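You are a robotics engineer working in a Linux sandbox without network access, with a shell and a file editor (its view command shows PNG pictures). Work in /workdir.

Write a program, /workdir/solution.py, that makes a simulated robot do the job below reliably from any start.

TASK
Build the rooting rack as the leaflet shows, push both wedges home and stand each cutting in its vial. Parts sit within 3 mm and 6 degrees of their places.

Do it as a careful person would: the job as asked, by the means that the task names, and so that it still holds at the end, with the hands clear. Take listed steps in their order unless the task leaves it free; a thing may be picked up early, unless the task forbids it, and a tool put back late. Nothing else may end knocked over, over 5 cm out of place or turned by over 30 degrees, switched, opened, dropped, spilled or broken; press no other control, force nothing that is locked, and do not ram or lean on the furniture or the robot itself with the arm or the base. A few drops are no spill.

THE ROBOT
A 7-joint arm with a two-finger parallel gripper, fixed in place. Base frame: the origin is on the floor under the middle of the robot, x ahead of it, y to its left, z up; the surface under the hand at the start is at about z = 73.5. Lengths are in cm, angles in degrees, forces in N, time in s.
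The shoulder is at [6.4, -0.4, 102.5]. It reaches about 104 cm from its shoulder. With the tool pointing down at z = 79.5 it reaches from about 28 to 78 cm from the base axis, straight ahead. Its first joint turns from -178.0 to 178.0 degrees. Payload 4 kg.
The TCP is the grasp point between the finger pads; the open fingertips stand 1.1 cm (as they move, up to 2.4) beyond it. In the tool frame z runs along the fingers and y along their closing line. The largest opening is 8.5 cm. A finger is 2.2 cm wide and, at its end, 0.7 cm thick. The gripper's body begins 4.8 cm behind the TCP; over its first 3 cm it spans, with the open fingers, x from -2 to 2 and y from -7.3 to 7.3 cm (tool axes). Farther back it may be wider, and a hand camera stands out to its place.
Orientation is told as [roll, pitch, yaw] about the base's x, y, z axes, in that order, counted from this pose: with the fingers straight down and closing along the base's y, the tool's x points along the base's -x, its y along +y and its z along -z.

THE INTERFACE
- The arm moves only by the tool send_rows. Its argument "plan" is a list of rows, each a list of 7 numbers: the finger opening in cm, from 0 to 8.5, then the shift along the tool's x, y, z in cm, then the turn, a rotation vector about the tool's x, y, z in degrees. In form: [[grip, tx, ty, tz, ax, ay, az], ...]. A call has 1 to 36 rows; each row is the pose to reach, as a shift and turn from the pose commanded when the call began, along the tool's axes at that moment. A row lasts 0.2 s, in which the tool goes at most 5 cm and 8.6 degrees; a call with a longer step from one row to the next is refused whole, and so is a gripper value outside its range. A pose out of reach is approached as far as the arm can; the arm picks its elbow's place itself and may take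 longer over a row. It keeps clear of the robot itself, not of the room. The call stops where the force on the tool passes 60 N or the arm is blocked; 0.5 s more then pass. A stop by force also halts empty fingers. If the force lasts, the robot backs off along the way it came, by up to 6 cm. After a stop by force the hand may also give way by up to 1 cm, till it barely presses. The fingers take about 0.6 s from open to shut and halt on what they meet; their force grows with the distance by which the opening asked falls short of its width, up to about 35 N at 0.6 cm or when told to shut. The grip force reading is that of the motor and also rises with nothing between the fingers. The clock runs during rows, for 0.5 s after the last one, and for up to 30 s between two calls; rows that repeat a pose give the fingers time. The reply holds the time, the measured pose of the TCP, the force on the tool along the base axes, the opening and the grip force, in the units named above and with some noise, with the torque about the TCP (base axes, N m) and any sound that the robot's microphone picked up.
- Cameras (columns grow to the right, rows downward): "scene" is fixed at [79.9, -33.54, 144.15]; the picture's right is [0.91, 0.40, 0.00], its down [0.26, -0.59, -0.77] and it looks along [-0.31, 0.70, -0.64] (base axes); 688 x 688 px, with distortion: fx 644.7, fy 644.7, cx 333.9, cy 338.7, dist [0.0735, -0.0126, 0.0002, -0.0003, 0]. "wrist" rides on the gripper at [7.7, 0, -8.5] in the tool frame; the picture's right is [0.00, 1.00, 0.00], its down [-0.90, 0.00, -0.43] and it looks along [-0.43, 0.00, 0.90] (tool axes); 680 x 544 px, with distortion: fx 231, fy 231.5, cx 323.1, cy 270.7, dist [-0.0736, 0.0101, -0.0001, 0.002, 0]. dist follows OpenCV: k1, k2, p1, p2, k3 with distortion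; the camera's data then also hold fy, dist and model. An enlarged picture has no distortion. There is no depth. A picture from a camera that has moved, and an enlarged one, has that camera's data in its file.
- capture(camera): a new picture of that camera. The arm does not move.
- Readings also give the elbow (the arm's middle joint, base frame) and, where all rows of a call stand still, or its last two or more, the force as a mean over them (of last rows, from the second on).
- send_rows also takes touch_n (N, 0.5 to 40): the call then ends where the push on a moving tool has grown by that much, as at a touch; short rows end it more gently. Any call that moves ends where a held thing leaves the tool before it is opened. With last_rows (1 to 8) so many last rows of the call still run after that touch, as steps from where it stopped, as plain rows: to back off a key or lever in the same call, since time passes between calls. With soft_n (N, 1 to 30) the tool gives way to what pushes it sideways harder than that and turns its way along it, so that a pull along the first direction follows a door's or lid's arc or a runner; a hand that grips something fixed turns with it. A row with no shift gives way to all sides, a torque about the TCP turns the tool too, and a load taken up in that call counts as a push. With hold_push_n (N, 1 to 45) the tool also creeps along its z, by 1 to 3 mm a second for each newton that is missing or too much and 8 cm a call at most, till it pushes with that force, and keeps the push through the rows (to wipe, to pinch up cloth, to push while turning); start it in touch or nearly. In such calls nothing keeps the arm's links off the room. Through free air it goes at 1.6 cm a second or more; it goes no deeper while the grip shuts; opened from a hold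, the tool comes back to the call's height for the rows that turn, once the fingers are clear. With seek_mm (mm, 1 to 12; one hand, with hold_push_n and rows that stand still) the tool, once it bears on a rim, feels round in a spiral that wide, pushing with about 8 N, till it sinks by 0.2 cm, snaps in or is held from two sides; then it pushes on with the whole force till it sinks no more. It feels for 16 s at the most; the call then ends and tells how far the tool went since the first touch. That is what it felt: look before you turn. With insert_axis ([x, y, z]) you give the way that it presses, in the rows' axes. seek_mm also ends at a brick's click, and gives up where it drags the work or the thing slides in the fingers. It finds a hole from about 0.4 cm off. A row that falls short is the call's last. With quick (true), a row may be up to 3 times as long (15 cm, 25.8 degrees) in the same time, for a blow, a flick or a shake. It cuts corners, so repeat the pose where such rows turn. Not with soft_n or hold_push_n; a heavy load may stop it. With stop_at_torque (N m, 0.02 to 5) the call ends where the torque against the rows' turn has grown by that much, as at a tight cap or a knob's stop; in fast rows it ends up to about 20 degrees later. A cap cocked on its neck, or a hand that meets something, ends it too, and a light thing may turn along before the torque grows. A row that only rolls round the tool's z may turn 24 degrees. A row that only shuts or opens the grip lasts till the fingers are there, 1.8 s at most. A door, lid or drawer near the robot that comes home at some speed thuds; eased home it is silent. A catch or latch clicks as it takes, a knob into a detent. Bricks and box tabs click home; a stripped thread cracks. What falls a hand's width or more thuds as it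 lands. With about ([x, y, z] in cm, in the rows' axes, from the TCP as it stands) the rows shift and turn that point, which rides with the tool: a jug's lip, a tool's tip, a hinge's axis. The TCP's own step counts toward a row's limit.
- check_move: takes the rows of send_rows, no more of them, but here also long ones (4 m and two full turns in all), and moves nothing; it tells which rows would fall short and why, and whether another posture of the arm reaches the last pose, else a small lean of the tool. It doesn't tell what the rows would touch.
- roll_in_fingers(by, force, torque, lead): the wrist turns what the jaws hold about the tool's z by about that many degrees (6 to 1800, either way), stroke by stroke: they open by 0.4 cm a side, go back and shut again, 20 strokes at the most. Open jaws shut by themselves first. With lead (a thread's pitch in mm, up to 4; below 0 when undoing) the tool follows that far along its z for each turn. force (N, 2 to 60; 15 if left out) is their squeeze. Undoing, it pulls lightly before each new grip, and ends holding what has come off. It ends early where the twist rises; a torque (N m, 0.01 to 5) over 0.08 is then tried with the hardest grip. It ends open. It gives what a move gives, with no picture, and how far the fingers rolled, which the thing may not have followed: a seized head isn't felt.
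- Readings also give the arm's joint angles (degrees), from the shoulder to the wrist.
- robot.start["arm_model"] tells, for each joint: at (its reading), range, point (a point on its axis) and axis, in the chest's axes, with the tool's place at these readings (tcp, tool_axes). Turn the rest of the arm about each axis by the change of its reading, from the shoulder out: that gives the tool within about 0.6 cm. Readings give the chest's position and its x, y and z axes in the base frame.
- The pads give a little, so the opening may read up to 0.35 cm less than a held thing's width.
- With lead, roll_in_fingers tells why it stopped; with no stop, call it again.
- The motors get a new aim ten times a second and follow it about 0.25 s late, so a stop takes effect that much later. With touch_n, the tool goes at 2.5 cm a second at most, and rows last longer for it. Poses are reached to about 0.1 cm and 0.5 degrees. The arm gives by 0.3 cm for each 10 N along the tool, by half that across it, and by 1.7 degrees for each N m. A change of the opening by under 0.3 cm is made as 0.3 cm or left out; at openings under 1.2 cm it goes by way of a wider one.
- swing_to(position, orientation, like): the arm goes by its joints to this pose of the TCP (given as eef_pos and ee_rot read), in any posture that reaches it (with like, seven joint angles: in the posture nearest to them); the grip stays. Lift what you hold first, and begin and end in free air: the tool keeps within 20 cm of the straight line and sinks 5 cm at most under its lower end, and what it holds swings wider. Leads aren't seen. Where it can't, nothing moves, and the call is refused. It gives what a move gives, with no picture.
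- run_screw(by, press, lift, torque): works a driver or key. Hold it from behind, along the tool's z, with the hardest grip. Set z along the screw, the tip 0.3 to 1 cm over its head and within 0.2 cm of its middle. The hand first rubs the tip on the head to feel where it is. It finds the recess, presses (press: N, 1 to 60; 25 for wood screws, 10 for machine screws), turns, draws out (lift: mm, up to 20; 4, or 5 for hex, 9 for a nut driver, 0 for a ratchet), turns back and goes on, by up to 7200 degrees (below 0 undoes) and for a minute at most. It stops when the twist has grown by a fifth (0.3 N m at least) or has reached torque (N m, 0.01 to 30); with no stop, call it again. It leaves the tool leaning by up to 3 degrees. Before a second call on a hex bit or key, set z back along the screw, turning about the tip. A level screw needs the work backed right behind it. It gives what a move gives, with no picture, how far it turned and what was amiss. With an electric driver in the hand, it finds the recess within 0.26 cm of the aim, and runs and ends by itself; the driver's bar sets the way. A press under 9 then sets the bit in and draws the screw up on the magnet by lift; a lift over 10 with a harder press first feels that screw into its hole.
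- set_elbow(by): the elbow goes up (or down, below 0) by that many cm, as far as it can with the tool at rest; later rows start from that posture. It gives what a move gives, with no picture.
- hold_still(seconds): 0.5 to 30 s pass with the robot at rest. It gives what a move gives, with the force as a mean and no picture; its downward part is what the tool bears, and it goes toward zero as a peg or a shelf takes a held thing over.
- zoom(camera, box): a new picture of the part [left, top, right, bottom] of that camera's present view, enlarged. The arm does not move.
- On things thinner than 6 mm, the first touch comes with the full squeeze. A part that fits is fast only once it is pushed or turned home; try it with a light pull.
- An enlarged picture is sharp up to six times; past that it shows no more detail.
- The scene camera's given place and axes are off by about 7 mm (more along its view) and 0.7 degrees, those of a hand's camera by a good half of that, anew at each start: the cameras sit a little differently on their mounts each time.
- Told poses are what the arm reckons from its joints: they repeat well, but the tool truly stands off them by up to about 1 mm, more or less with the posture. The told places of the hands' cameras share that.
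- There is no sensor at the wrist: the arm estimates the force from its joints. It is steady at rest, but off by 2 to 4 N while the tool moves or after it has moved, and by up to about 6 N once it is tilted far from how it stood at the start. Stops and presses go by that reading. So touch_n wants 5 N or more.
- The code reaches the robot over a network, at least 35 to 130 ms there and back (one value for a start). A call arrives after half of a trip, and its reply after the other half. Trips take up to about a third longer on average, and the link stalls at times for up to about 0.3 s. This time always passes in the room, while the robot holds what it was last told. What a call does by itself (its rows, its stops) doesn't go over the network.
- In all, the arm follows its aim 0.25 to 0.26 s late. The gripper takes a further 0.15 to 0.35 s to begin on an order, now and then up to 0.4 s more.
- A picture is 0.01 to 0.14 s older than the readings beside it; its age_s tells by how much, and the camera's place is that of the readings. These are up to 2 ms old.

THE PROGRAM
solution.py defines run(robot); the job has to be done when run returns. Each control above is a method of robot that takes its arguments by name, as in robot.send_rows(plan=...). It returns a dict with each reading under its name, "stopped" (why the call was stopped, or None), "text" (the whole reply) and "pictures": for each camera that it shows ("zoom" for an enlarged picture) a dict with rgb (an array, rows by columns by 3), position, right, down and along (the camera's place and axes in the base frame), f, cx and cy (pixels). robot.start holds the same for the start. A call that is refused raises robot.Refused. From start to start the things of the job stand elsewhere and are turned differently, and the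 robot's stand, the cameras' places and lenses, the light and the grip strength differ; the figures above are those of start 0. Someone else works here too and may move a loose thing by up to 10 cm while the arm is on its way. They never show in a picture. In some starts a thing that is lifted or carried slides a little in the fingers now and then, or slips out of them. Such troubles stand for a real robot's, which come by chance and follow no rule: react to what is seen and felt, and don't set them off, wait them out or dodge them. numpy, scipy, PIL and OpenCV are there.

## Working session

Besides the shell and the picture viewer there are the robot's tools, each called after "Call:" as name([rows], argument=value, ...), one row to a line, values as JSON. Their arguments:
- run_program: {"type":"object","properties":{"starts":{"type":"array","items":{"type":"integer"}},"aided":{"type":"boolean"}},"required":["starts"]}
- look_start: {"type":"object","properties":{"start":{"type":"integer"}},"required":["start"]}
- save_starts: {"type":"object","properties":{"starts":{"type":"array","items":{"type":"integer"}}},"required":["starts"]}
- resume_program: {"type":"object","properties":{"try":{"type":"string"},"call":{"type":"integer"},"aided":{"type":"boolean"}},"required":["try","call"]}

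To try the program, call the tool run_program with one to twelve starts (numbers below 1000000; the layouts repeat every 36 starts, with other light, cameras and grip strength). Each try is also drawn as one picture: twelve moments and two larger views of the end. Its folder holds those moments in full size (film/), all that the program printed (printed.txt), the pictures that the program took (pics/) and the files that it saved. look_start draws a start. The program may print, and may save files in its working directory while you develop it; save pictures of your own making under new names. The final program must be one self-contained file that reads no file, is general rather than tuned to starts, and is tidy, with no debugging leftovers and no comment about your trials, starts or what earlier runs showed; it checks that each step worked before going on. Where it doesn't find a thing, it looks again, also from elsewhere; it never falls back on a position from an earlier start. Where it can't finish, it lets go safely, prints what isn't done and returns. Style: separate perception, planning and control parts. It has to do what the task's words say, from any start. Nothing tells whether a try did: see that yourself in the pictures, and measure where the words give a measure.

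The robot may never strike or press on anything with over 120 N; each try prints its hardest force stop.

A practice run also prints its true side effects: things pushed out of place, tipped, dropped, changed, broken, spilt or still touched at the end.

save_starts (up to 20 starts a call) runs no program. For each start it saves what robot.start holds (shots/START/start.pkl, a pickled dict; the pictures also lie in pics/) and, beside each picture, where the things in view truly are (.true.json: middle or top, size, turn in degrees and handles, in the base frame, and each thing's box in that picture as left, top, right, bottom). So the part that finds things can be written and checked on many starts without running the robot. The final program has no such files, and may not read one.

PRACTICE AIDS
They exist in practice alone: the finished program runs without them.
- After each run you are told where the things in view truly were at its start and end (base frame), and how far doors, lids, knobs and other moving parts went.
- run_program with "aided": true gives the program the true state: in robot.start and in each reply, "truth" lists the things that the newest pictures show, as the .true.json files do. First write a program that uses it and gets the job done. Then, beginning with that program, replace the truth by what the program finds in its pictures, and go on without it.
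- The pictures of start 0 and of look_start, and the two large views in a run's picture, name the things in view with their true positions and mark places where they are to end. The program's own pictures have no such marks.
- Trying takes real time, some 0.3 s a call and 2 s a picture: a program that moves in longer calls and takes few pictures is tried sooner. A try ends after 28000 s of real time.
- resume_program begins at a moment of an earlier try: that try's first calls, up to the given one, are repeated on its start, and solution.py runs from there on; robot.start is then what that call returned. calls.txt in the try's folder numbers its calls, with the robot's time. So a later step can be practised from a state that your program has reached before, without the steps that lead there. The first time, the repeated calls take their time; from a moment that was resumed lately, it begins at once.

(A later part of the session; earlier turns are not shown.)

```bash
cd /workdir; cat src/50_scout.py src/40_control.py
```

```text
# ==================================================================================================
# Perception with the arm's help: keeping track of the bench
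# ==================================================================================================

# Where the hand stands, to which side of it the camera is, and how far the fingers lean.
SURVEY = [((20, -11, 22), 180, 12), ((-8, -11, 23), 180, 20), ((-39, -9, 22), 180, 5),
          ((-30, -8, 22), 90, -10), ((0, -5, 22), 90, -62), ((0, -8, 22), 90, -10),
          ((31, -8, 20), 90, -10), ((38, -9, 20), 0, 5), ((8, -11, 23), 0, 20), ((-22, -9, 22), 0, 12)]
UNSEEN_LEAFLET = box(span(50), (0, 40), (-1, 0)).moved(shift(0, 10, 0) @ LEAFLET_LEAN)


class Scout:
    """Takes pictures and brings the bench up to date with them."""

    def __init__(self, arm, bench):
        self.arm, self.bench, self.searches = arm, bench, 0
        self.elusive = set()    # parts that seemed gone, and turned out not to be

    def tour(self, stops, solids):
        """Wrist views from those of the stops that the arm can get to."""
        arm, views = self.arm, []
        arm.grip(8.5)
        skin = hand_skin(arm.opening)
        for stop in stops if arm.joints[6] > 0 else stops[::-1]:
            with suppress(Hindered):
                arm.travel(lookout(arm.kinematics, leaning(*stop), skin, solids), skin, solids)
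                views.append(arm.look())
        return views

    def get_bearings(self):
        """Locates the board and calibrates both cameras; gives the wrist views that did it."""
        arm = self.arm
        views = [arm.view(picture, camera) for camera, picture in arm.robot.start["pictures"].items()]
        for _ in range(3):
            arm.set_board(np.eye(4))
            arm.set_board(guess_board([arm.locate(view) for view in views]))
            afar = self.sight([shift(x, -7, 0)[:3, 3] + span(np.array([13, 12, 0]))
                               for x in (-24, 0, 24)], "scene")
            tour = self.tour(SURVEY, [BLANKET.swollen(2.0), UNSEEN_LEAFLET])
            board, _ = fit_pose(tour, LANDMARKS, np.eye(4), (1.2, 1.2, 0.4, 0, 0, 1.2))
            arm.set_board(arm.board @ board)
            board, mount, support = calibrate([arm.locate(view) for view in tour])
            if support > 0.6:
                arm.set_board(arm.board @ board)
                arm.mount_errors.update(wrist=mount, scene=scene_mount([*map(arm.locate, afar)]))
                return [*map(arm.locate, tour)]
            views += [*tour, afar[0]]
        raise GiveUp("the work board was not found")

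    def survey(self):
        """Finds board, leaflet and parts; gives the order of the cuttings on the leaflet."""
        bench, views = self.bench, self.get_bearings()
        bench.reference = board_colour(views)
        bench.leaflet, _ = find_leaflet(views, bench.reference)
        self.find_lost(views)
        for distance in (0, 4, -4):
            order = read_leaflet(views, bench.leaflet)
            if order:
                return order
            x, y, _ = bench.leaflet[:3, 3]
            views += self.tour([((x + distance, y - 12, 17), 90, -55)], bench.obstacles())
        raise GiveUp("the leaflet could not be read")

    def find_lost(self, views):
        """Looks in the views for every part whose whereabouts are unknown."""
        bench = self.bench
        finder = Finder(views, bench.reference, bench.hiders())
        finder.discount("glass", moved(LEAFLET.solids, bench.leaflet))
        for part in bench.parts:
            finder.discount(part.kind.colours[0][0], part.solids)
        behind_leaflet = box(span(22), (-1, 40), (-2, 30)).moved(
            frame(bench.leaflet[:3, 3], Z, bench.leaflet[:3, 0]))
        for part in bench.lost():
            hiders = bench.hiders()
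            solids = [behind_leaflet, *OFF_TABLE, *hiders,
                      *(solid for other in bench.parts for solid in other.solids)]
            pose, sure = best_fit([finder.find(part.kind, solids, hiders),
                                   *(finder.near(part.kind, hint, hiders) for hint in part.hints)])
            if sure > 0.25:
                part.pose = pose
                finder.discount(part.kind.colours[0][0], part.solids)
                if part.hints and gap(pose, part.hints[0])[0] < 0.6:
                    self.elusive.add(part)

    def review(self, views, parts):
        """Checks that loose parts still show where they were; tells whether all do."""
        for part in parts:
            if colour_share(views, part, self.bench.reference, self.bench.hiders(part)) < 0.1:
                part.lose()
        return all(part.pose is not None for part in parts)

    def search(self):
        """Looks over the whole table again, each time from other places."""
        self.searches += 1
        aside = 3 * heading(137 * self.searches) + self.searches % 3 * Z
        views = self.tour([(place + aside, side, lean) for place, side, lean in SURVEY if lean > -45],
                          self.bench.obstacles())
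        self.review(views, self.bench.known())
        self.find_lost(views)

    def sight(self, regions, camera="wrist"):
        """A wide view, and an enlarged one of each set of points."""
        wide = self.arm.look(camera)
        return [wide, *(self.arm.zoom(wide, points) for points in regions)]

    def check_around(self, view, part):
        """Makes sure that nothing near the hand has been moved, maybe into its way."""
        near = [other for other in self.bench.known() if other not in {part, *self.elusive}
                and norm((other.points.mean(0) - self.arm.tool[:3, 3])[:2]) < 20]
        if not self.review([view], near):
            raise Setback("something close by is not where it was")

    def bears_out(self, views, part, pose, support):
        """Whether edges and colour agree, as far as they are in view, that the part is there."""
        if part in self.elusive:
            return not support < 0.22
        share = colour_share(views, Part(part.kind, pose), self.bench.reference, self.bench.hiders(part))
        return not (support < 0.33 or share < 0.1)

    def confirm(self, part):
        """Takes a close look at a loose part and corrects its pose; gives the wide view."""
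        views, hiders = self.sight([part.points]), self.bench.hiders(part)
        pose, support = best_fit(settle_pose(views, part.kind, part.pose, reach, yaw, hiders)
                                 for reach, yaw in ((0.3, 4), (1.0, 12)))
        if part.kind is VIALS and abs(pose[2, 2]) < 0.5:  # lying, its ends look much alike
            flipped = pose @ shift(VIAL_LENGTH * Z) @ turn(X, 180)
            pose, support = max((pose, support), settle_pose(views, VIALS, flipped, 0.2, 1, hiders),
                                key=lambda fit: fit[1])
        distance, angle = gap(pose, part.pose)
        if not self.bears_out(views, part, pose, support):
            part.lose()
            raise Setback(f"the {part.kind.name} is not where it was")
        part.pose = pose
        if distance > 1.0 or angle > 15:
            raise Setback(f"the {part.kind.name} lies otherwise than it seemed")
        return views[0]

    def in_hand(self, views, move):
        """Measures how the part sits between the fingers; tells whether it could be made out."""
        tool, part = self.arm.tool, move.part
        flattened = tool @ np.diag([1, self.arm.width / move.width if part.kind.give else 1, 1, 1])
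        pose, support = held_pose(views, part.kind.shape, flattened @ inv(move.grasp),
                                  tool @ shift(1.3 * Z), self.bench.hiders(part))
        move.grasp = twist(untwist(inv(pose) @ flattened))
        return not support < 0.3

    def follow_rack(self, views, about, load):
        """Corrects the pose of the rack, which stands loose, if it has clearly shifted."""
        bench = self.bench
        by, support = best_fit(
            fit_pose(views, bench.rack_top(), np.eye(4), (reach, reach, 0, 0, 0, yaw),
                     bench.hiders() + load, about) for reach, yaw in ((0.15, 0.4), (0.8, 3)))
        distance, angle = gap(about, by @ about)
        if support > 0.35 and (distance > 0.2 or angle > 0.5):
            bench.move_rack(by)

    def at_rack(self, seat, part, pose):
        """Views of a part at a seat from both cameras, each trued to the rack as it shows there."""
        bench, middle = self.bench, self.bench.base @ seat.pose
        load = [solid.swollen(0.1) for solid in moved(part.kind.shape.opaque, pose)]
        regions = [apply(middle, mouth + span(np.full(3, 3.5))) for mouth in seat.mouths]
        views = self.sight(regions) + self.sight(regions, "scene")[1:]
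        self.follow_rack(views, middle, load)
        for view in views:
            across = frame(middle[:3, 3], np.mean(regions, (0, 1)) - view.eye, view.camera[:3, 0])
            seen, support = fit_pose([view], bench.rack_top(), np.eye(4), (0.1, 0.1, 0, 0, 0, 0),
                                     bench.hiders() + load, across)
            if support > 0.35:
                view.camera = inv(seen) @ view.camera
        return views

    def check_seated(self, seat, part, place):
        """Measures a part that should be at a place on the base."""
        bench = self.bench
        views = self.at_rack(seat, part, bench.base @ place)
        spread = np.array([0.08, 0.08, 0.08, 0.6, 0.6, 0.6 if part.kind.turns else 0])
        part.pose, support = best_fit(fit_pose(views, part.kind.shape, bench.base @ place,
                                               scale * spread, bench.hiders(part), trust=100)
                                      for scale in (1, 7))
        if not self.bears_out(views, part, part.pose, support):
            part.lose()
        if part.pose is None or not seat.takes(bench.base, part.pose):
            raise Setback(f"the {part.kind.name} does not sit in its place")
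# ==================================================================================================
# Control
# ==================================================================================================

class Setback(Exception):
    """A step did not work out; the job looks again and retries."""


class Hindered(Setback):
    """The hand could not get to where it was meant to go."""


class GiveUp(Exception):
    """The job cannot be finished."""


class Arm:
    """Moves the hand and takes pictures, all in the board frame."""

    def __init__(self, robot):
        self.robot, self.reading, self.opening, self.gripping = robot, robot.start, 8.5, False
        self.mount_errors = {"wrist": np.eye(4), "scene": np.eye(4)}
        self.told_aim, self.readings = told_tool(robot.start), 1
        self.set_board(np.eye(4))

    def set_board(self, board):
        start = self.robot.start
        chest = rigid(np.transpose(start["chest axes"]), start["chest position"])
        self.board, self.kinematics = board, Kinematics(start["arm_model"], inv(board) @ chest)

    @property
    def tool(self):
        return inv(self.board) @ told_tool(self.reading)

    @property
    def aim(self):
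        """The pose last commanded, from which the next rows count."""
        return inv(self.board) @ self.told_aim

    @property
    def joints(self):
        return np.array(self.reading["joint angles"])

    @property
    def width(self):
        return self.reading["grip_width"]

    def locate(self, view):
        return view.locate(self.board, self.mount_errors[view.name])

    def view(self, picture, camera):
        return self.locate(View(picture, camera, self.reading))

    def look(self, camera="wrist"):
        return self.view(self.robot.capture(camera=camera)["pictures"][camera], camera)

    def zoom(self, view, points):
        """An enlarged picture of the part of the present view in which the points lie."""
        uv = np.clip(view.project(points), 0, view.size)
        low, high = uv.min(0), uv.max(0)
        half = np.clip((0.55 * (high - low) / view.size).max(), 0.085, 0.5) * view.size
        middle = np.clip((low + high) / 2, half, view.size - half)
        bounds = [int(edge) for edge in (*(middle - half), *(middle + half))]
        return self.view(self.robot.zoom(camera=view.name, box=bounds)["pictures"]["zoom"], view.name)

    def note(self, reading, expected, may_touch=False):
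        """Takes in a reading; tells whether the move ended at a touch."""
        self.reading, stopped = reading, reading["stopped"]
        lag = untwist(inv(expected) @ told_tool(reading))  # poses scatter, so the aim is averaged
        self.readings = 1 if norm(lag[:3]) > 0.2 or norm(lag[3:]) > 1 else min(self.readings + 1, 6)
        self.told_aim = expected @ twist(lag / self.readings)
        if self.gripping and (self.width < self.opening + 0.12 or "left the tool" in str(stopped)):
            self.gripping = False
            raise Setback("it slipped out of the fingers")
        if stopped and not may_touch:
            raise Hindered(f"the arm was {stopped}")
        return bool(stopped)

    def send(self, steps, **options):
        plan = [[float(self.opening), *map(float, step)] for step in steps]
        return self.note(self.robot.send_rows(plan=plan, **options),
                         self.told_aim @ twist(steps[-1]), "touch_n" in options)

    def trace(self, poses, stride=4.0, **options):
        """Takes the tool through closely spaced poses; tells whether it ended at a touch."""
        poses = list(poses)
        while poses:
            origin, steps = inv(self.aim), [np.zeros(6)]
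            while poses and len(steps) < 30 and norm(steps[-1][3:]) < 130:
                step = untwist(origin @ poses.pop(0))
                change = step - steps[-1]
                count = int(max(norm(change[:3]) / stride, norm(change[3:]) / 8.2)) + 1
                steps += list(np.linspace(steps[-1], step, count + 1)[1:])
            if self.send(steps[1:], **options):
                return True
        return False

    def glide(self, goal, stride=2.0, **options):
        """Moves in a straight line."""
        start = self.aim
        step = untwist(inv(start) @ goal)
        count = int(max(norm(step[:3]) / stride, norm(step[3:]) / 5)) + 1
        return self.trace([start @ twist(step * (k + 1) / count) for k in range(count)], **options)

    def grip(self, opening):
        self.opening, self.gripping = opening, False
        self.send([np.zeros(6)])

    def swing(self, posture, splits=3):
        """Goes by the joints, in halves where the whole way is refused."""
        told = self.board @ self.kinematics.forward(posture[None])[0][0]
        angles = Rotation.from_matrix(told[:3, :3] @ FINGERS_DOWN).as_euler("xyz", degrees=True)
        try:
            self.note(self.robot.swing_to(position=told[:3, 3].tolist(), like=posture.tolist(),
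                                          orientation=angles.tolist()), told)
        except self.robot.Refused:
            if np.abs(posture - self.joints).max() < 30 or not splits:
                self.trace(self.kinematics.forward(between(self.joints, posture))[0])
            else:
                self.swing((self.joints + posture) / 2, splits - 1)
                self.swing(posture, splits - 1)

    def travel(self, posture, points, solids):
        """Takes the arm to a posture, keeping the points (tool frame) clear of the solids."""
        route = plan_route(self.kinematics, self.joints, posture, points, solids)
        if route is None:
            raise Hindered("no free way for the arm")
        for stage in route:
            change = np.abs(stage - self.joints)
            if change[[0, 2, 4, 6]].max() > 20:
                self.swing(stage)
            elif change.max() > 0.5:
                self.trace(self.kinematics.forward(between(self.joints, stage))[0])
```

```bash
cd /workdir; cat src/34_transfers.py
```

```text
# ==================================================================================================
# Planning: grasps and transfers
# ==================================================================================================

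PLAY = 1.2          # by so much the fingers open wider than a part
LOCKED = 3.0        # the width across a cheek and the head of a wedge that is home
REGRASP = 8.0       # the cost of putting a part down and taking it up again


@lru_cache(maxsize=None)
def hand_sweep(width):
    """The room that the hand takes up, open and shut on a part of this width."""
    shut = hand_skin(width)
    return np.vstack([hand_skin(width + PLAY), shut[shut[:, 2] > -3]]) if width else shut


@lru_cache(maxsize=None)
def grasps_of(kind):
    """The tool poses in the part's frame that fit round it, with their widths and costs."""
    grasps = []
    for pinch in kind.pinches:
        first = unit(np.cross(pinch.across, Z if pinch.across[2] == 0 else X))
        tools, costs = [], []
        for angle, side, (rank, depth) in itertools.product(
                range(0, 360, 10), (1, -1), enumerate(pinch.depths)):
            z = turn(pinch.across, angle)[:3, :3] @ first
            tools.append(frame(pinch.centre + (depth - fingertip(pinch.width)) * z, z,
                               side * np.cross(pinch.across, z)))
            costs.append(pinch.cost + 0.5 * rank)
        skin = hand_sweep(pinch.width)
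        pads = (skin[:, 2] > -1.5) & (np.abs(skin[:, 1]) < pinch.width / 2 + 0.2)
        room = clearance(carried(np.array(tools), skin[~pads]), kind.shape.solids, 0.3)
        grasps += [(tool, pinch.width, cost)
                   for tool, cost, free in zip(tools, costs, room > 0.12) if free]
    return tuple(map(np.array, zip(*grasps)))


@dataclass
class Transfer:
    """A way of taking a part to a goal."""
    part: Part
    grasp: np.ndarray       # the tool in the part's frame
    width: float
    goal: np.ndarray
    pick: np.ndarray        # the arm's postures at either end
    place: np.ndarray
    cost: float
    seat: Seat = None       # None for a move that only puts the part somewhere else


@dataclass
class Nudge:
    """A way of pushing a part that cannot be gripped where it lies, with the fingers shut."""
    part: Part
    tool: np.ndarray        # where the push starts, in the part's frame
    posture: np.ndarray
    stroke: np.ndarray      # how the tool moves from there
    goal: np.ndarray        # roughly where that takes the part


def hover_height(tools, width):
    """How far over each tool pose the hand is clear of everything loose."""
    tips = np.array([(x, 0, fingertip(width)) for x in span(1.1)])
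    return np.maximum(4.0, ABOVE_VIALS - carried(tools, tips)[..., 2].min(1))


class Planner:
    """Chooses grasps, and the moves that have to come first where a part cannot go directly."""

    def __init__(self, arm, bench):
        self.arm, self.bench = arm, bench
        self.shunned = []   # tool poses at which the hand has been hindered

    @property
    def kinematics(self):
        return self.arm.kinematics

    def stations(self, tools, widths, without, entry=None):
        """The posture for each tool pose and what it costs; infinite where the hand cannot be.

        With an entry the pose is one of letting go: the hand comes that way and draws back.
        """
        postures, costs = np.zeros((len(tools), 7)), np.full(len(tools), np.inf)
        tilt = np.degrees(np.arccos(np.clip(-tools[:, 2, 2], -1, 1)))
        mishaps = sum(((np.abs(tools - pose) < (0.25, 0.25, 0.25, 1.5)).all((1, 2))
                       for pose in self.shunned), np.zeros(len(tools)))
        usable = (tilt < 82) & (np.abs(tools[:, 2, 1]) < (0.3 if entry is None else 1)) & (mishaps < 3)
        solids = self.bench.solids(*without)
        for width in set(widths):
            at, skin = np.flatnonzero(usable & (widths == width)), hand_sweep(width)
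            room = np.ones(len(at))
            ways = [(0 * Z, 0)] + ([] if entry is None else [(entry / 2, 0), (entry, 0), (0 * Z, 3)])
            for offset, back in ways:
                if len(at):
                    poses = shift(offset) @ tools[at] @ shift(0, 0, -back)
                    room = np.minimum(room, self.room(poses, skin, without))
                    at, room = at[room > 0.2], room[room > 0.2]
            if not len(at):
                continue
            postures[at], valid = self.kinematics.solve(tools[at])
            above = tools[at].copy()
            above[:, :3, 3] += (hover_height(above, width)[:, None] * Z if entry is None
                                else entry + 3 * Z)
            q, reached = self.kinematics.follow(above, postures[at], 6, tolerance=1.0 if entry is None else 0.1)
            valid &= (reached & (np.abs(q - postures[at]).max(1) < 40)
                      & (arm_clearance(self.kinematics, postures[at], solids) > 0.5))
            cost = (4 * (1 - room) ** 2 + (tilt[at] / 50) ** 2 + (tilt[at] / 70) ** 10 + 2 * mishaps[at]
                    + self.kinematics.strain(postures[at]) + self.kinematics.strain(q))
            costs[at] = np.where(valid, cost, np.inf)
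        return postures, costs

    def room(self, tools, skin, without):
        """The hand's clearance; the ground and the rack are better known than the rest."""
        points, bench = carried(tools, skin), self.bench
        ground = clearance(points, bench.GROUND, 0.4)
        room = np.minimum(clearance(points, bench.clutter(*without), 1.0),
                          2.5 * np.minimum(ground, clearance(points, bench.rack(*without), 0.4)))
        return np.where(ground > 0.2, room, 0)

    def transfers(self, part, goals, entry, ignored=()):
        """The ways of taking a part to one of the goals with a single grasp, best first."""
        grasps, widths, costs = grasps_of(part.kind)
        without = part, *ignored
        strays = [solid for other in self.bench.loose() if other not in without
                  for solid in other.solids]
        goals = goals[clearance(carried(goals, part.kind.shape.skin), strays) > 0.5]
        picks, pick_costs = self.stations(part.pose @ grasps, widths, without)
        ranked = [k for k in np.argsort(costs + pick_costs) if np.isfinite(pick_costs[k])]
        found = []
        while ranked and len(goals):
            if found and min(t.cost for t in found) < (costs + pick_costs)[ranked[0]] + 1.5:
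                break
            batch, ranked = np.split(ranked, [max(8, 500 // len(goals))])
            k, j = np.array(list(itertools.product(batch, range(len(goals))))).T
            places, place_costs = self.stations(goals[j] @ grasps[k], widths[k], without, entry)
            total = (costs + pick_costs)[k] + place_costs + np.abs(places - picks[k]).max(1) / 200
            found += [Transfer(part, grasps[k[i]], widths[k[i]], goals[j[i]], picks[k[i]], places[i],
                               total[i]) for i in np.flatnonzero(np.isfinite(total))]
            ranked = list(ranked)
        return sorted(found, key=lambda transfer: transfer.cost)

    def free_spots(self, part, rest):
        """Poses for setting a part down on the board, well away from the work still to come."""
        places = ground_grid((-40, 40), (-20, 4), 0, 2.0).reshape(-1, 3)
        centred = shift(-apply(rest, part.kind.shape.skin.mean(0)) * (1, 1, 0)) @ rest
        things = [s for s in self.bench.solids(part) if s not in self.bench.GROUND]
        needed = [*BASE.solids, *(solid for other in self.bench.loose(CHEEKS, SLATES, RAILS, WEDGES, VIALS)
                                  if other is not part for solid in other.solids)]
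        merit = (0.5 * np.minimum(distance_from(needed, places + Z), 10)
                 - 0.3 * np.abs(norm((places - self.kinematics.shoulder)[:, :2], axis=1) - 50).clip(10))
        spots = []
        for yaw in range(0, 360, 30):
            poses = np.array([shift(place) @ turn(Z, yaw) @ centred for place in places])
            points = carried(poses, part.kind.shape.skin[::3])
            room = clearance(points, things, 4.0)
            inside = box(BOARD_X, BOARD_Y, span(99)).distance(points).max(1) < -1.0
            score = np.where(inside & (room > 0.8), merit + room, -np.inf)
            for _ in range(2):
                best = np.argmax(score)
                if np.isfinite(score[best]):
                    spots.append(poses[best])
                score[norm(places - places[best], axis=1) < 8] = -np.inf
        return np.array(spots).reshape(-1, 4, 4)

    def aside(self, part, depth=1):
        """A transfer that gets a part out of the way, or first one that hinders this."""
        rest = max(part.kind.rests, key=lambda rest: rest[2, :3] @ part.pose[2, :3])
        spots = self.free_spots(part, rest)
        return (next(iter(self.transfers(part, spots, Z)), None)
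                or (self.clearing(part, spots, Z, depth - 1) if depth else None))

    def clearing(self, part, goals, entry, depth=1):
        """A transfer that takes away something loose that is in the way."""
        ends = np.array([part.points.mean(0), goals[0, :3, 3]])
        near = sorted(((distance_from(other.solids, ends).min(), k, other) for k, other in enumerate(
            self.bench.known(VIALS, WEDGES, *CUTTINGS.values())) if other is not part))
        suspects = [other for distance, _, other in near if distance < 14][:4]
        if not suspects or not self.transfers(part, goals, entry, suspects):
            return None
        for count in range(1, len(suspects) + 1):
            for group in itertools.combinations(suspects, count):
                if self.transfers(part, goals, entry, group):
                    move = next(filter(None, (self.aside(other, depth) for other in group)), None)
                    if move:
                        return move
        return None

    def staging(self, part, goals, entry):
        """The first of the transfers that take a part to a goal by way of putting it down."""
        grasps, widths, costs = grasps_of(part.kind)

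        def costs_at(poses, entry=None):
            return np.array([self.stations(pose @ grasps, widths, [part], entry)[1] for pose in poses])

        at_start = costs_at([part.pose])
        spots = np.concatenate([self.free_spots(part, rest) for rest in part.kind.rests])
        if np.isinf(at_start).all() or not len(spots):
            return None
        at_spot, onward = costs_at(spots), costs_at(goals, entry).min(0)
        for _ in range(3):  # what remains to do from each spot, and with each grasp
            remains = (at_spot + costs + onward).min(1)
            onward = np.minimum(onward, (at_spot + REGRASP + remains[:, None]).min(0))
        total = (at_start + costs + at_spot).min(1) + remains
        return next((move for k in np.argsort(total) if total[k] < np.inf
                     for move in self.transfers(part, spots[[k]], Z)), None)

    def pressing(self, seat, part):
        """The tool pose and posture in which the fingers hold a wedge's head against its cheek."""
        tools = np.array([
            self.bench.base @ seat.pose @ frame((-0.7, 0, 0.95 + 0.6 * abs(lean)), lean * Y - Z, side * Y)
            @ shift(0, 0, -fingertip(LOCKED)) for lean in np.linspace(-0.6, 0.6, 9) for side in (1, -1)])
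        postures, costs = self.stations(tools, np.full(len(tools), LOCKED + 2), [part])
        best = np.argmin(costs + np.abs(postures - self.arm.joints).max(1) / 400)
        return (tools[best], postures[best]) if costs[best] < np.inf else None

    def pushers(self, part, middle, way):
        """Poses of the shut hand just behind a part that is to be pushed one way."""
        poses, backs = [], np.arange(0.8, 4, 0.2)
        outward = unit((middle - self.kinematics.shoulder) * (1, 1, 0))
        for side, lean in itertools.product(range(0, 360, 90), (0, 0.15, 0.4)):
            tip = frame(middle + 0.4 * Z, lean * outward - Z, heading(bearing(way) + side))
            tools = np.array([shift(-back * way) @ tip @ shift(0, 0, -fingertip(0)) for back in backs])
            clear = clearance(carried(tools, hand_skin(0)), part.solids) > 0.14
            poses += [tools[np.argmax(clear)]] if clear.any() else []
        return np.array(poses).reshape(-1, 4, 4)

    def nudging(self, part):
        """A push that gets a part to where the fingers fit round it."""
        shape, (grasps, widths, costs) = part.kind.shape, grasps_of(part.kind)
        body = part.solids[0].pose[:3, 3]
        things = [solid for solid in self.bench.solids(part) if solid not in self.bench.GROUND]
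        along = bearing(apply(part.pose, np.ptp(shape.skin, axis=0) ** 4) - part.pose[:3, 3])
        best = np.inf, None
        for angle, distance in itertools.product(range(0, 360, 30), (2.0, 3.5, 5.0)):
            way = heading(along + angle)
            path = np.array([shift(d * way) @ part.pose for d in np.linspace(0, distance, 6)])
            room = clearance(carried(path, shape.skin), things)
            jam = max(0, min(room[0], 0) - room.min())
            tools = self.pushers(part, body, way)
            if jam > 0.8 or not len(tools):
                continue
            postures, start_costs = self.stations(tools, np.zeros(len(tools)), [part])
            stroke = (distance + 0.3) * way
            cost = start_costs + self.stations(shift(stroke) @ tools, np.zeros(len(tools)), [part])[1]
            k = np.argmin(cost)
            cost = cost[k] + 0.3 * distance + 6 * jam + abs(np.sin(np.radians(angle)))
            if cost < best[0]:
                cost += (costs + self.stations(path[-1] @ grasps, widths, [part])[1]).min()
            if cost < best[0]:
                best = cost, Nudge(part, inv(part.pose) @ tools[k], postures[k], stroke, path[-1])
        return best[1]

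    def next_move(self, seat):
        """The next transfer towards filling the seat; None if there is none."""
        parts, goals = self.bench.known(seat.kind), seat.goals(self.bench.base)
        parts.sort(key=lambda part: norm(part.pose[:3, 3] - goals[0, :3, 3]))
        for part in parts:
            for move in self.transfers(part, goals, seat.entry):
                return replace(move, seat=seat)
        for helper in (self.clearing, self.staging):
            for part in parts:
                move = helper(part, goals, seat.entry)
                if move:
                    return move
        return next(filter(None, (self.nudging(part) for part in parts if part.kind is not VIALS)), None)

    def onward(self, move, goals=None):
        """The best way on with the grasp that the hand has; None if there is none."""
        if goals is None:
            goals = move.seat.goals(self.bench.base) if move.seat else move.goal[None]
        places, costs = self.stations(goals @ move.grasp, np.full(len(goals), move.width), [move.part],
                                      move.seat.entry if move.seat else Z)
        best = np.argmin(costs + np.abs(places - self.arm.joints).max(1) / 100)
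        return replace(move, goal=goals[best], place=places[best]) if costs[best] < np.inf else None

    def retreat(self, move):
        """A way of putting down the part in the hand; None if there is none."""
        spots = np.concatenate([self.free_spots(move.part, rest) for rest in move.part.kind.rests])
        return self.onward(replace(move, seat=None), spots) if len(spots) else None
```

```bash
cd /workdir; cat src/20_fitting.py src/24_finding.py
```

```text
# ==================================================================================================
# Perception: pictures and edge fitting
# ==================================================================================================

class View:
    """A picture with its camera, and the hand as it stood then."""

    def __init__(self, picture, camera, reading):
        self.rgb = np.asarray(picture["rgb"], np.float32)
        self.size = np.array(self.rgb.shape[1::-1])
        self.focal = np.array([picture["f"], picture.get("fy", picture["f"])])
        self.centre = np.array([picture["cx"], picture["cy"]]) - 0.5
        self.distortion = picture.get("dist", np.zeros(5))
        axes = Rotation.from_matrix(np.c_[picture["right"], picture["down"], picture["along"]])
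        self.told = rigid(axes.as_matrix(), picture["position"]), told_tool(reading)
        self.name, self.opening = camera, round(reading["grip_width"], 1)
        self.camera, self.tool = self.told

    def locate(self, board, mount_error):
        """Puts the view into the board frame."""
        self.camera, self.tool = inv(board) @ self.told[0] @ mount_error, inv(board) @ self.told[1]
        return self

    def silhouette(self, solids):
        mask = np.zeros(self.rgb.shape[:2], np.uint8)
        for solid in solids:
            local = apply(inv(self.camera), solid.skin(1.5))
            local = local[(local[:, 2] > 1) & (norm(local[:, :2], axis=1) < 2.3 * local[:, 2])]
            if len(local):
                cv2.fillConvexPoly(mask, cv2.convexHull(np.int32(np.rint(self.pixels(local)))), 1)
        return mask

    @property
    def eye(self):
        return self.camera[:3, 3]

    def pixels(self, local):
        """Where points given in the camera's axes appear."""
        k1, k2, p1, p2, k3 = self.distortion
        xy = np.clip(local[..., :2] / np.maximum(local[..., 2:], 1e-3), -2.5, 2.5)
        x, y = xy[..., 0], xy[..., 1]
        r2 = x * x + y * y
        radial = 1 + r2 * (k1 + r2 * (k2 + r2 * k3))
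        return np.stack([x * radial + 2 * p1 * x * y + p2 * (r2 + 2 * x * x),
                         y * radial + 2 * p2 * x * y + p1 * (r2 + 2 * y * y)],
                        -1) * self.focal + self.centre

    def project(self, points):
        return self.pixels(apply(inv(self.camera), points))

    def shows(self, points, hiders=()):
        """Which points lie inside the picture, and neither behind the hand nor behind a hider."""
        local = apply(inv(self.camera), points)
        uv = self.pixels(local)
        seen = (local[..., 2] > 2) & (uv > 3).all(-1) & (uv < self.size - 4).all(-1)
        hand = hand_solids(self.opening)[:-4 if self.name == "wrist" else None]
        for solid in [*(solid.swollen(0.08) for solid in moved(hand, self.tool)), *hiders]:
            seen[seen] = ~solid.hides(self.eye, points[seen])
        return seen


def told_tool(reading):
    rotation = Rotation.from_euler("xyz", reading["ee_rot"], degrees=True).as_matrix()
    return rigid(rotation @ FINGERS_DOWN, reading["eef_pos"])


def sample(image, uv):
    """The image's values at the given pixels."""
    flat = np.asarray(uv, np.float32).reshape(-1, 2)
    padded = np.resize(flat, (-(-len(flat) // 1024), 1024, 2))
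    values = cv2.remap(image, padded, None, cv2.INTER_LINEAR, borderMode=cv2.BORDER_REPLICATE)
    return values.reshape(padded.size // 2, -1)[:len(flat)].reshape(uv.shape[:-1] + image.shape[2:])


def visible_pieces(view, shape, pose, hiders=()):
    """The pieces of a shape's edges that a view shows in full."""
    pieces = shape.pieces(apply(inv(pose), view.eye))
    probes = apply(pose, pieces[:, ::3])
    seen = view.shows(probes, [*hiders, *moved(shape.opaque, pose)]).all(1)
    ends = view.project(probes)
    return pieces[seen & (norm(ends[:, 0] - ends[:, -1], axis=1) > 1.5)]


REACH = 40      # samples to either side of a model edge
CONTRAST = 7.0  # grey levels of an edge that is just plain to see


def scan_edges(view, curves, x, spread):
    """Looks for the picture's edges across each model piece.

    Gives how each piece moves with the parameters and, for each place across it, where the nearest
    edge is and how plain; all in samples, whose size in pixels comes last.
    """
    uv = view.pixels(curves(x))
    normal = unit(np.gradient(uv, axis=1)[..., ::-1] * (1, -1))
    rate = np.stack([((view.pixels(curves(x + step)) - uv) * normal).sum(-1).mean(1) / 1e-3
                     for step in 1e-3 * np.eye(len(x))], 1)
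    size = np.maximum(0.6, 2.5 * norm(rate * spread, axis=1) / REACH)
    across = size[:, None, None] * np.arange(-REACH, REACH + 1)
    profile = sample(view.rgb, uv[:, :, None] + normal[:, :, None] * across[..., None]).mean(1)
    slope = 3.0 * norm(ndimage.gaussian_filter1d(profile, 1.5, axis=1, order=1), axis=2)
    before, after = np.roll(slope, 1, 1), np.roll(slope, -1, 1)
    peak = ((slope > before) & (slope >= after) & (slope > 0.5 * CONTRAST)
            & (slope > 0.3 * ndimage.maximum_filter1d(slope, 11, axis=1)))
    peak[:, [0, -1]], slope[:, [0, -1]] = True, 0
    place = np.arange(-REACH, REACH + 1) + np.clip(
        0.5 * (before - after) / (before - 2 * slope + after - 1e-9), -0.5, 0.5)
    nearest = tuple(ndimage.distance_transform_edt(~peak, (1e3, 1), False, True))
    plain = slope ** 2 / (slope ** 2 + CONTRAST ** 2)
    return rate / size[:, None], place[nearest], plain[nearest], size


def align(sightings, spread, guesses=120, rounds=3, trust=3.0):
    """Finds the parameters that lay model edges on the pictures' edges.

    A sighting is a view and a function from the parameters to edge pieces in that camera's axes.
    The parameters are expected within about their spread of zero; the more trust in that, the less
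    they follow weak evidence. Gives them, and the share of the pieces that an edge supports.
    """
    spread, random = np.asarray(spread, float), np.random.default_rng(0)
    x, support = np.zeros(len(spread)), 0.0
    for narrow in 0.3 ** np.arange(rounds):
        scans = [scan_edges(view, curves, x, spread * narrow)
                 for view, curves in sightings]
        rate, place, plain, _ = (np.concatenate(column) for column in zip(*scans))
        rows, prior = np.arange(len(rate)), np.diag(trust / spread ** 2)
        moments = (rate[:, :, None] * rate[:, None, :]).reshape(len(rate), -1)
        steps = random.normal(size=(guesses if narrow == 1 else 12, len(x))) * spread * narrow
        steps[0] = 0
        for width in (7, 5, 4, 3, 2, 1.6, 1.6, 1.6):
            offset = steps @ rate.T
            at = np.clip(np.rint(offset).astype(int) + REACH, 0, 2 * REACH)
            miss = place[rows, at] - offset
            weight = plain[rows, at] * np.exp(-0.5 * (miss / width) ** 2)
            stiffness = (weight @ moments).reshape(-1, len(x), len(x)) + prior
            pull = (weight * miss) @ rate - (x + steps) @ prior
            steps += np.linalg.solve(stiffness, pull[..., None])[..., 0]
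        best = np.argmax(weight.sum(1) - 0.5 * (((x + steps) / spread) ** 2).sum(1))
        x, support = x + steps[best], weight[best].mean()
    return x, support


def fit_pose(views, shape, pose, spread, hiders=(), axes=None, **search):
    """Refines a shape's pose; gives it with its support, which is NaN if too little is in view.

    The spread is the expected error along and about the axes of the pose `axes`, which by default
    is the shape's own. A zero holds that freedom still.
    """
    axes, spread = pose if axes is None else axes, np.asarray(spread, float)
    free = np.eye(6)[spread > 0]

    def posed(x):
        return axes @ twist(x @ free) @ inv(axes) @ pose

    def sighting(view, pieces):
        return view, lambda x: apply(inv(view.camera) @ posed(x), pieces)

    shown = [(view, visible_pieces(view, shape, pose, hiders)) for view in views]
    sightings = [sighting(view, pieces) for view, pieces in shown if len(pieces)]
    if sum(len(pieces) for _, pieces in shown) < 8:
        return pose, np.nan
    x, support = align(sightings, spread[spread > 0], **search)
    return posed(x), support


def best_fit(fits):
    """The first of several (pose, support), unless a later one is clearly better."""
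    return max(enumerate(fits), key=lambda fit: np.nan_to_num(fit[1][1]) - 0.06 * bool(fit[0]))[1]


# ==================================================================================================
# Perception: finding loose parts
# ==================================================================================================

# Ranges of log(green / red), log(blue / green) and log(brightness), all relative to the board.
PALETTE = {"purple": ((-0.8, -0.08), (0.24, 2), (-2, 1)),
           "green": ((0.22, 2), (-2, -0.12), (-2, 1)),
           "red": ((-3, -0.52), (-0.2, 1), (-2, 1)),
           "yellow": ((-0.16, 0.12), (-3, -0.42), (-1, 1)),
           "wood": ((-0.42, -0.14), (-0.6, -0.13), (-0.8, 1)),
           "walnut": ((-0.45, -0.12), (-0.17, 0.18), (-2, -0.12)),
           "slate": ((-0.14, 0.04), (0.06, 0.26), (-2, -0.2))}
BOARD_TILES = [box((x - 0.2, x + 11.2), (y - 0.2, y + 11), (-0.1, 0))
               for x in range(*BOARD_X, 11) for y in np.linspace(*BOARD_Y, 3, endpoint=False)]
LEVELS, CELL = (0.4, 1.0, 1.6, 4.0, 7.0, 10.0), 0.4


def board_colour(views):
    ground = ground_grid(BOARD_X, BOARD_Y, 0, 1.5).reshape(-1, 3)
    return np.median(np.vstack([sample(view.rgb, view.project(ground))[
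        view.shows(ground, LANDMARKS.solids)] for view in views]), 0)


def colour_map(view, colour, reference):
    """How much each pixel is of the colour, from 0 to 1."""
    light = np.log((cv2.GaussianBlur(view.rgb, (0, 0), 0.7) + 4) / (reference + 4), dtype=np.float32)
    hues = light[..., 1] - light[..., 0], light[..., 2] - light[..., 1], light.max(2)
    if colour == "glass":  # a streak that is greener than what lies behind it
        behind = cv2.morphologyEx(hues[0], cv2.MORPH_OPEN, np.ones((51, 51)))
        board = view.silhouette(BOARD_TILES) > view.silhouette([BASE.solids[0].swollen(-0.1)])
        behind[board] = np.maximum(behind[board], 0)
        return np.clip((hues[0] - behind - 0.03) / 0.05, 0, 1) * (hues[0] < 0.3) * (hues[1] > -0.2)
    inside = [np.minimum(hue - low, high - hue) for hue, (low, high) in zip(hues, PALETTE[colour])]
    share = np.clip(0.5 + np.min(inside, 0) / 0.06, 0, 1)
    return np.maximum(share, hues[2] < -1.1) if colour == "walnut" else share  # black in the shade


def ground_height(points):
    return np.where(box(BOARD_X, BOARD_Y, span(99)).distance(points) < 0, 0.0, TABLE_Z)


class Finder:
    """Finds parts in several views: their colours vote for places, their edges settle the pose."""

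    def __init__(self, views, reference, hiders):
        self.views, self.reference = views, reference
        self.tall = [solid for solid in hiders if solid.pose[2, 3] > 2]
        self.ground = ground_grid((-56, 56), (-28, 28), 0, CELL)
        self.ground[..., 2] = ground_height(self.ground)
        self.maps, self.sights, self.layers = {}, {}, {}

    def colour_maps(self, colour):
        if colour not in self.maps:
            self.maps[colour] = [colour_map(view, colour, self.reference) for view in self.views]
        return self.maps[colour]

    def layer(self, colour, level):
        """For each place at a height over the ground, the share of views that show the colour."""
        points = self.ground + level * Z
        if level not in self.sights:
            self.sights[level] = [
                (view.project(points),
                 view.shows(points, self.tall) * np.maximum(0, unit(view.eye - points)[..., 2]))
                for view in self.views]
        if (colour, level) not in self.layers:
            pixels, weights = zip(*self.sights[level])
            votes = sum(weight * sample(image, uv)
                        for image, uv, weight in zip(self.colour_maps(colour), pixels, weights))
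            self.layers[colour, level] = np.float32(votes / (sum(weights) + 0.2))
        return self.layers[colour, level]

    def votes(self, kind, rest, taken):
        """How well the colours agree with the kind resting like this, at each place."""
        reach = CELL * np.ceil((np.abs(apply(rest, kind.shape.skin)[:, :2]).max() + 1.5) / CELL)
        patch, shares = ground_grid(span(reach), span(reach), 0, CELL), []
        for colour, solids in kind.colours:
            depth = np.stack([distance_from(moved(solids, rest), patch + z * Z) for z in LEVELS])
            inside = depth < 0
            around = (depth > 0.4) & (depth < 1.2) & inside.any((1, 2), keepdims=True)
            kernels = np.float32(inside / inside.sum() - 0.7 * around / around.sum())
            shares.append(sum(cv2.filter2D(self.layer(colour, z) * ~taken(z), -1, kernel)
                              for z, kernel in zip(LEVELS, kernels) if kernel.any()))
        return np.prod(np.maximum(shares, 0), 0) ** (1 / len(shares))

    def guesses(self, kind, solids):
        """The poses with most votes, in room that the solids leave free."""
        @lru_cache
        def taken(level):
            points = (self.ground + level * Z).reshape(-1, 1, 3)
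            return clearance(points, solids, 0.3).reshape(self.ground.shape[:2]) < 0.2

        best = []
        for rest in kind.rests:
            found, alike = [], kind.turns == 0 and rest[2, 2] > 0.9
            for yaw in [0] if alike else range(0, 360, 12):
                votes = self.votes(kind, turn(Z, yaw) @ rest, taken)
                for _ in range(5 if alike else 1):
                    at = np.unravel_index(np.argmax(votes), votes.shape)
                    found.append((votes[at], shift(self.ground[at]) @ turn(Z, yaw) @ rest))
                    votes[norm(self.ground - self.ground[at], axis=2) < 1.2] = 0
            best += sorted(found, key=lambda guess: -guess[0])[:12 // len(kind.rests)]
        return [guess for guess in best if guess[0] > 0.06]

    def find(self, kind, solids, hiders):
        """The likeliest pose of one more part of the kind, and how sure that is."""
        best = None, 0.0
        for votes, pose in self.guesses(kind, solids):
            pose, support = settle_pose(self.views, kind, pose, 0.35, 6, hiders)
            if support * votes ** 0.25 > best[1]:
                best = pose, support * votes ** 0.25
        return best

    def near(self, kind, pose, hiders):
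        """The same for a part that may be close to a given pose, resting or not."""
        spread = 0.3, 0.3, 0.3, 4, 4, 4 if kind.turns else 0
        pose, support = fit_pose(self.views, kind.shape, pose, spread, hiders)
        share = colour_share(self.views, Part(kind, pose), self.reference, hiders)
        return pose, support * (0.6 if share < 0.1 else 1)

    def discount(self, colour, solids):
        """Keeps what is known to be there from voting for something else."""
        for view, image in zip(self.views, self.colour_maps(colour)):
            image[view.silhouette([solid.swollen(0.2) for solid in solids]) > 0] *= 0.3
        self.layers = {key: layer for key, layer in self.layers.items() if key[0] != colour}


def settle_pose(views, kind, pose, reach, yaw, hiders):
    """Fits a resting part that is expected within a reach and a yaw of the given pose."""
    (height, tilt), axis = kind.slack, pose[:3, 2]
    upright = abs(axis[2]) > 0.9
    axes = frame((pose @ kind.shape.solids[0].pose)[:3, 3], Z, pose[:3, 0] if upright else axis)
    spread = np.array([reach, reach, height, tilt, tilt, yaw], float)
    if kind.turns == 0:
        spread[5 if upright else 3] = 0
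    return fit_pose(views, kind.shape, pose, spread, hiders, axes, guesses=40)


def held_pose(views, shape, expected, pads, hiders):
    """Fits a gripped part, which may have slid along the pads and swung about their closing line."""
    def fit(pose, reach, swing, guesses):
        return fit_pose(views, shape, pose, (reach, 0.1, reach, 0.3, swing, 0.3), hiders, pads,
                        trust=100, guesses=guesses)

    def refined(pose):
        pose, support = fit(pose, 0.12, 1, 120)
        count = sum(len(visible_pieces(view, shape, pose, hiders)) for view in views)
        return np.nan_to_num(support - 0.28) * count, support, pose

    best = refined(expected)
    needed = 3 + 1.25 * max(best[0], 0)
    for swing, slide in itertools.product((0, -15, 15, -30, 30, -48, 48), (0, 0.8, 1.6)):
        if swing and best[1] > 0.62:
            break
        start = pads @ shift(slide * Z) @ turn(Y, swing) @ inv(pads) @ expected
        other = refined(fit(start, 0.5, 8, 300)[0])
        away = norm(apply(other[2], shape.skin) - apply(expected, shape.skin), axis=1).max()
        if other[0] > needed and away > 0.3:
            best, needed = other, other[0]
    return best[2], best[1]


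def colour_share(views, part, reference, hiders):
    """How much of the place where a part should be shows its colour; NaN if that is out of view."""
    colour, solids = part.kind.colours[0]
    points = apply(part.pose, np.vstack([solid.swollen(-0.3 * solid.half).skin(0.4) for solid in solids]))
    shares = np.concatenate([sample(colour_map(view, colour, reference), view.project(points))[
        view.shows(points, hiders)] for view in views])
    return shares.mean() if len(shares) > 0.6 * len(points) else np.nan
```

```bash
cd /workdir; cat dev/log.py; cat dev/show2.py; cat exp/r.py; ls runs | tail -15; ls runs/029_start20 | head -30
```

```text
# ---- development logging (not part of the final program) ----
import pickle, time, traceback, sys, copy
np.set_printoptions(suppress=True, linewidth=200, precision=2)
_LOG = open('log.txt', 'w'); _T0 = time.time(); _S = dict(n=0, job=None, truth=None); _FITS = []
def log(*a):
    print(f"#{_S['n']}", *a, file=_LOG, flush=True)
class _Spy:
    def __init__(self, robot): self._r = robot; self.start = robot.start; self.Refused = robot.Refused
    def __getattr__(self, name):
        f = getattr(self._r, name)
        def call(**k):
            try: r = f(**k)
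            except self.Refused as e:
                log('REFUSED', name, str(e)[:150]); raise
            _S['n'] += 1
            for p in r.get('pictures', {}).values(): p['call'] = _S['n']; _S.setdefault('pics', []).append(_S['n'])
            if 'truth' in r and r.get('pictures'): _S['truth'] = r['truth']
            if 'eef_pos' in r:
                arm = _S['job'].arm; T = inv(arm.board) @ told_tool(r)
                snd = [l[:80] for l in r['text'].replace('heard: \n','heard: ').split('\n') if 'sound' in l or 'heard' in l]
                log(f"  {name[:5]} n{len(k.get('plan', []))}", {a: b for a, b in k.items() if a not in ('plan', 'position', 'orientation', 'like')} or '', f"t{r['t']:.0f}", T[:3, 3], 'F', np.round(arm.board[:3, :3].T @ r['force'], 1), 'g', r['grip_width'], r['grasp_force'], (r['stopped'] or '')[:70], *snd)
            return r
        return call
_vi = View.__init__
def _view_init(self, picture, *a):
    _vi(self, picture, *a); self.call = picture.get('call', 0)
View.__init__ = _view_init
def _light(v):
    w = copy.copy(v); w.rgb = None; return w.__dict__
_fp = fit_pose
_NAMES = {id(globals()[n]): n for n in 'BASE CHEEK SLATE RAIL WEDGE VIAL CUTTING LEAFLET LANDMARKS'.split()}
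def fit_pose(views, shape, pose, spread, hiders=(), axes=None, **k):
    out, s = _fp(views, shape, pose, spread, hiders, axes, **k)
    chain = [sys._getframe(i).f_code.co_name for i in (1, 2, 3, 4, 5)]
    if 'find' not in chain and 'held_pose' not in chain:
        A = pose if axes is None else axes
        who = next(c for c in chain if c not in ('settle_pose', '<listcomp>', '<genexpr>', 'best_fit', '<lambda>'))
        log(' fit', who, _NAMES.get(id(shape), 'rack'), [v.call for v in views][:4], untwist(inv(A) @ out @ inv(pose) @ A), f's{s:.2f}', 'at', out[:3, 3])
        _FITS.append(dict(who=who, shape=_NAMES.get(id(shape)) or shape.edges, views=[_light(v) for v in views], pose=pose, spread=spread, hiders=[(h.pose, h.half, h.is_round) for h in hiders], axes=axes, out=out, s=s, k=k))
    return out, s
_hp = held_pose
def held_pose(views, shape, pose, A, hiders):
    out, s = _hp(views, shape, pose, A, hiders)
    log(' held', _NAMES.get(id(shape)), [v.call for v in views][:4], untwist(inv(A) @ out @ inv(pose) @ A), f's{s:.2f}', 'at', out[:3, 3])
    _FITS.append(dict(who='in_hand', shape=_NAMES.get(id(shape)), views=[_light(v) for v in views], pose=pose, spread=None, hiders=[(h.pose, h.half, h.is_round) for h in hiders], axes=A, out=out, s=s, k={}))
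    return out, s
_ff = Finder.find
def _find(self, kind, *a):
    p, s = _ff(self, kind, *a); log(' found', kind.name, None if p is None else (p[:3, 3], p[:3, 2]), round(s, 2)); return p, s
Finder.find = _find
_nm = Planner.next_move
def _next(self, seat):
    m = _nm(self, seat)
    if isinstance(m, Nudge): log('PLAN nudge', m.part.kind.name, m.part.pose[:3, 3], m.stroke); return m
    f = m and bool(m.seat); tl = lambda T: round(angle_between(T[:3, 2], -Z))
    log('PLAN', seat.name, m and (m.part.kind.name, m.part.pose[:3, 3], '>', m.goal[:3, 3], f, m.width, tl(m.part.pose @ m.grasp), tl(m.goal @ m.grasp), round(m.cost, 1)))
    return m
Planner.next_move = _next
_st = Job.step
def _step(self, seat):
    b = self.bench
    if not self.hand.move: pickle.dump(dict(n=_S['n'], start={k: v for k, v in self.arm.robot.start.items() if k != 'pictures'}, board=self.arm.board, mount=self.arm.mount_errors, opening=self.arm.opening,
                     base=b.base, leaflet=b.leaflet, reference=b.reference, parts=[(p.pose, p.fitted) for p in b.parts], order=[s.name.split()[0] for s in self.seats[-4:]],
                     seats=[b.parts.index(s.part) if s.part else None for s in self.seats]), open(f"state{_S['n']}.pkl", 'wb'))
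    log('STEP', seat.name, 'real', round(time.time() - _T0))
    return _st(self, seat)
Job.step = _step
_cs = colour_share
def colour_share(views, part, *a):
    r = _cs(views, part, *a); log(' share', sys._getframe(1).f_code.co_name, part.kind.name, round(float(r), 2)); return r
_se = Scout.check_seated
def _seated(self, seat, part, place):
    try: _se(self, seat, part, place)
    finally: log('SEATED', seat.name, part.pose is not None and np.array(seat.miss(self.bench.base, part.pose)))
Scout.check_seated = _seated
def restore(robot, path):
    d = pickle.load(open(path, 'rb')); now = robot.start
    robot.start = d['start']
    job = _S['job'] = Job(robot); arm, b = job.arm, job.bench
    arm.reading, arm.mount_errors, arm.opening = now, d['mount'] if isinstance(d['mount'], dict) else dict(wrist=d['mount'], scene=np.eye(4)), d['opening']; arm.set_board(d['board'])
    b.base = d.get('base', np.eye(4))
    b.leaflet, b.reference = d['leaflet'], d['reference']
    for p, (pose, fitted) in zip(b.parts, d['parts']): p.pose, p.fitted = pose, fitted
    job.seats = rack_seats(d['order'])
    for s, k in zip(job.seats, d['seats']): s.part = None if k is None else b.parts[k]
    _S['n'] = d['n']; arm.told_aim = told_tool(now)
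    return job
def main(robot):
    job = _S['job'] = Job(robot); job.run()
_print = print
def print(*a, **k):
    _print(*a, **k)
    if 'file' not in k: log('PRINT', *a)
def run(robot):
    try: main(_Spy(robot))
    except Exception: print(traceback.format_exc()[-900:])
    pickle.dump(_FITS, open('fits.pkl', 'wb')); pickle.dump(_S.get('pics', []), open('piccalls.pkl', 'wb'))
    print('calls', _S['n'], 'real', round(time.time() - _T0), 't', _S['job'].arm.reading['t'])

def resume(robot, path):
    job = restore(robot, path)
    job.scout.survey = lambda: None; seats = job.seats; globals()['rack_seats'] = lambda o: seats; fl = job.fill
    job.fill = lambda seat: seat.part or fl(seat); job.run()
from common import *
# show2 RUN call[:who]... : whole picture with fitted rack and (cyan) part
run=sys.argv[1]; F=load_fits(run); ims=[]; size=int(os.environ.get('SZ',760))
for a in sys.argv[2:]:
    c,_,who=a.partition(':'); c=int(c)
    fs=[f for f in F if c in f['calls'] and who in f['who']]; f=fs[0]; v=f['get']()[f['calls'].index(c)]
    k=size/v.size[0]; im=cv2.resize(bgr(v),None,fx=k,fy=k,interpolation=cv2.INTER_CUBIC)
    po=f['pose'] if os.environ.get('IN') else f['out']
    for pc in visible_pieces(v,f['shape'],po,f['hiders']):
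        for q in (v.project(apply(po,pc[::2]))+0.5)*k-0.5: cv2.circle(im,(int(round(q[0])),int(round(q[1]))),1,(0,0,255),-1)
    cv2.putText(im,f"{c} {f['who']} {f['s']:.2f}",(4,14),0,0.5,(255,255,255)); ims.append(cv2.copyMakeBorder(im,0,size-len(im),0,0,0))
n=int(os.environ.get('COLS',2))
while len(ims)%n: ims.append(0*ims[0])
cv2.imwrite('view/a.png',np.vstack([np.hstack(ims[i:i+n]) for i in range(0,len(ims),n)]))

def main(robot):
    job = restore(robot, '/workdir/runs/024_start1/state240.pkl'); job.fill(job.seats[5])
023_start19
023_start6
024_start1
024_start19
024_start6
025_start0
026_start6
027_start0
028_start1
029_start0
029_start18
029_start2
029_start20
029_start42
029_start9
calls.txt
film
film.png
fits.pkl
log.txt
piccalls.pkl
pics
printed.txt
solution.py
state130.pkl
state170.pkl
state206.pkl
state217.pkl
state25.pkl
state252.pkl
state263.pkl
state297.pkl
state330.pkl
state369.pkl
state403.pkl
state426.pkl
state462.pkl
state485.pkl
state522.pkl
state560.pkl
state583.pkl
state589.pkl
state59.pkl
state594.pkl
state630.pkl
```

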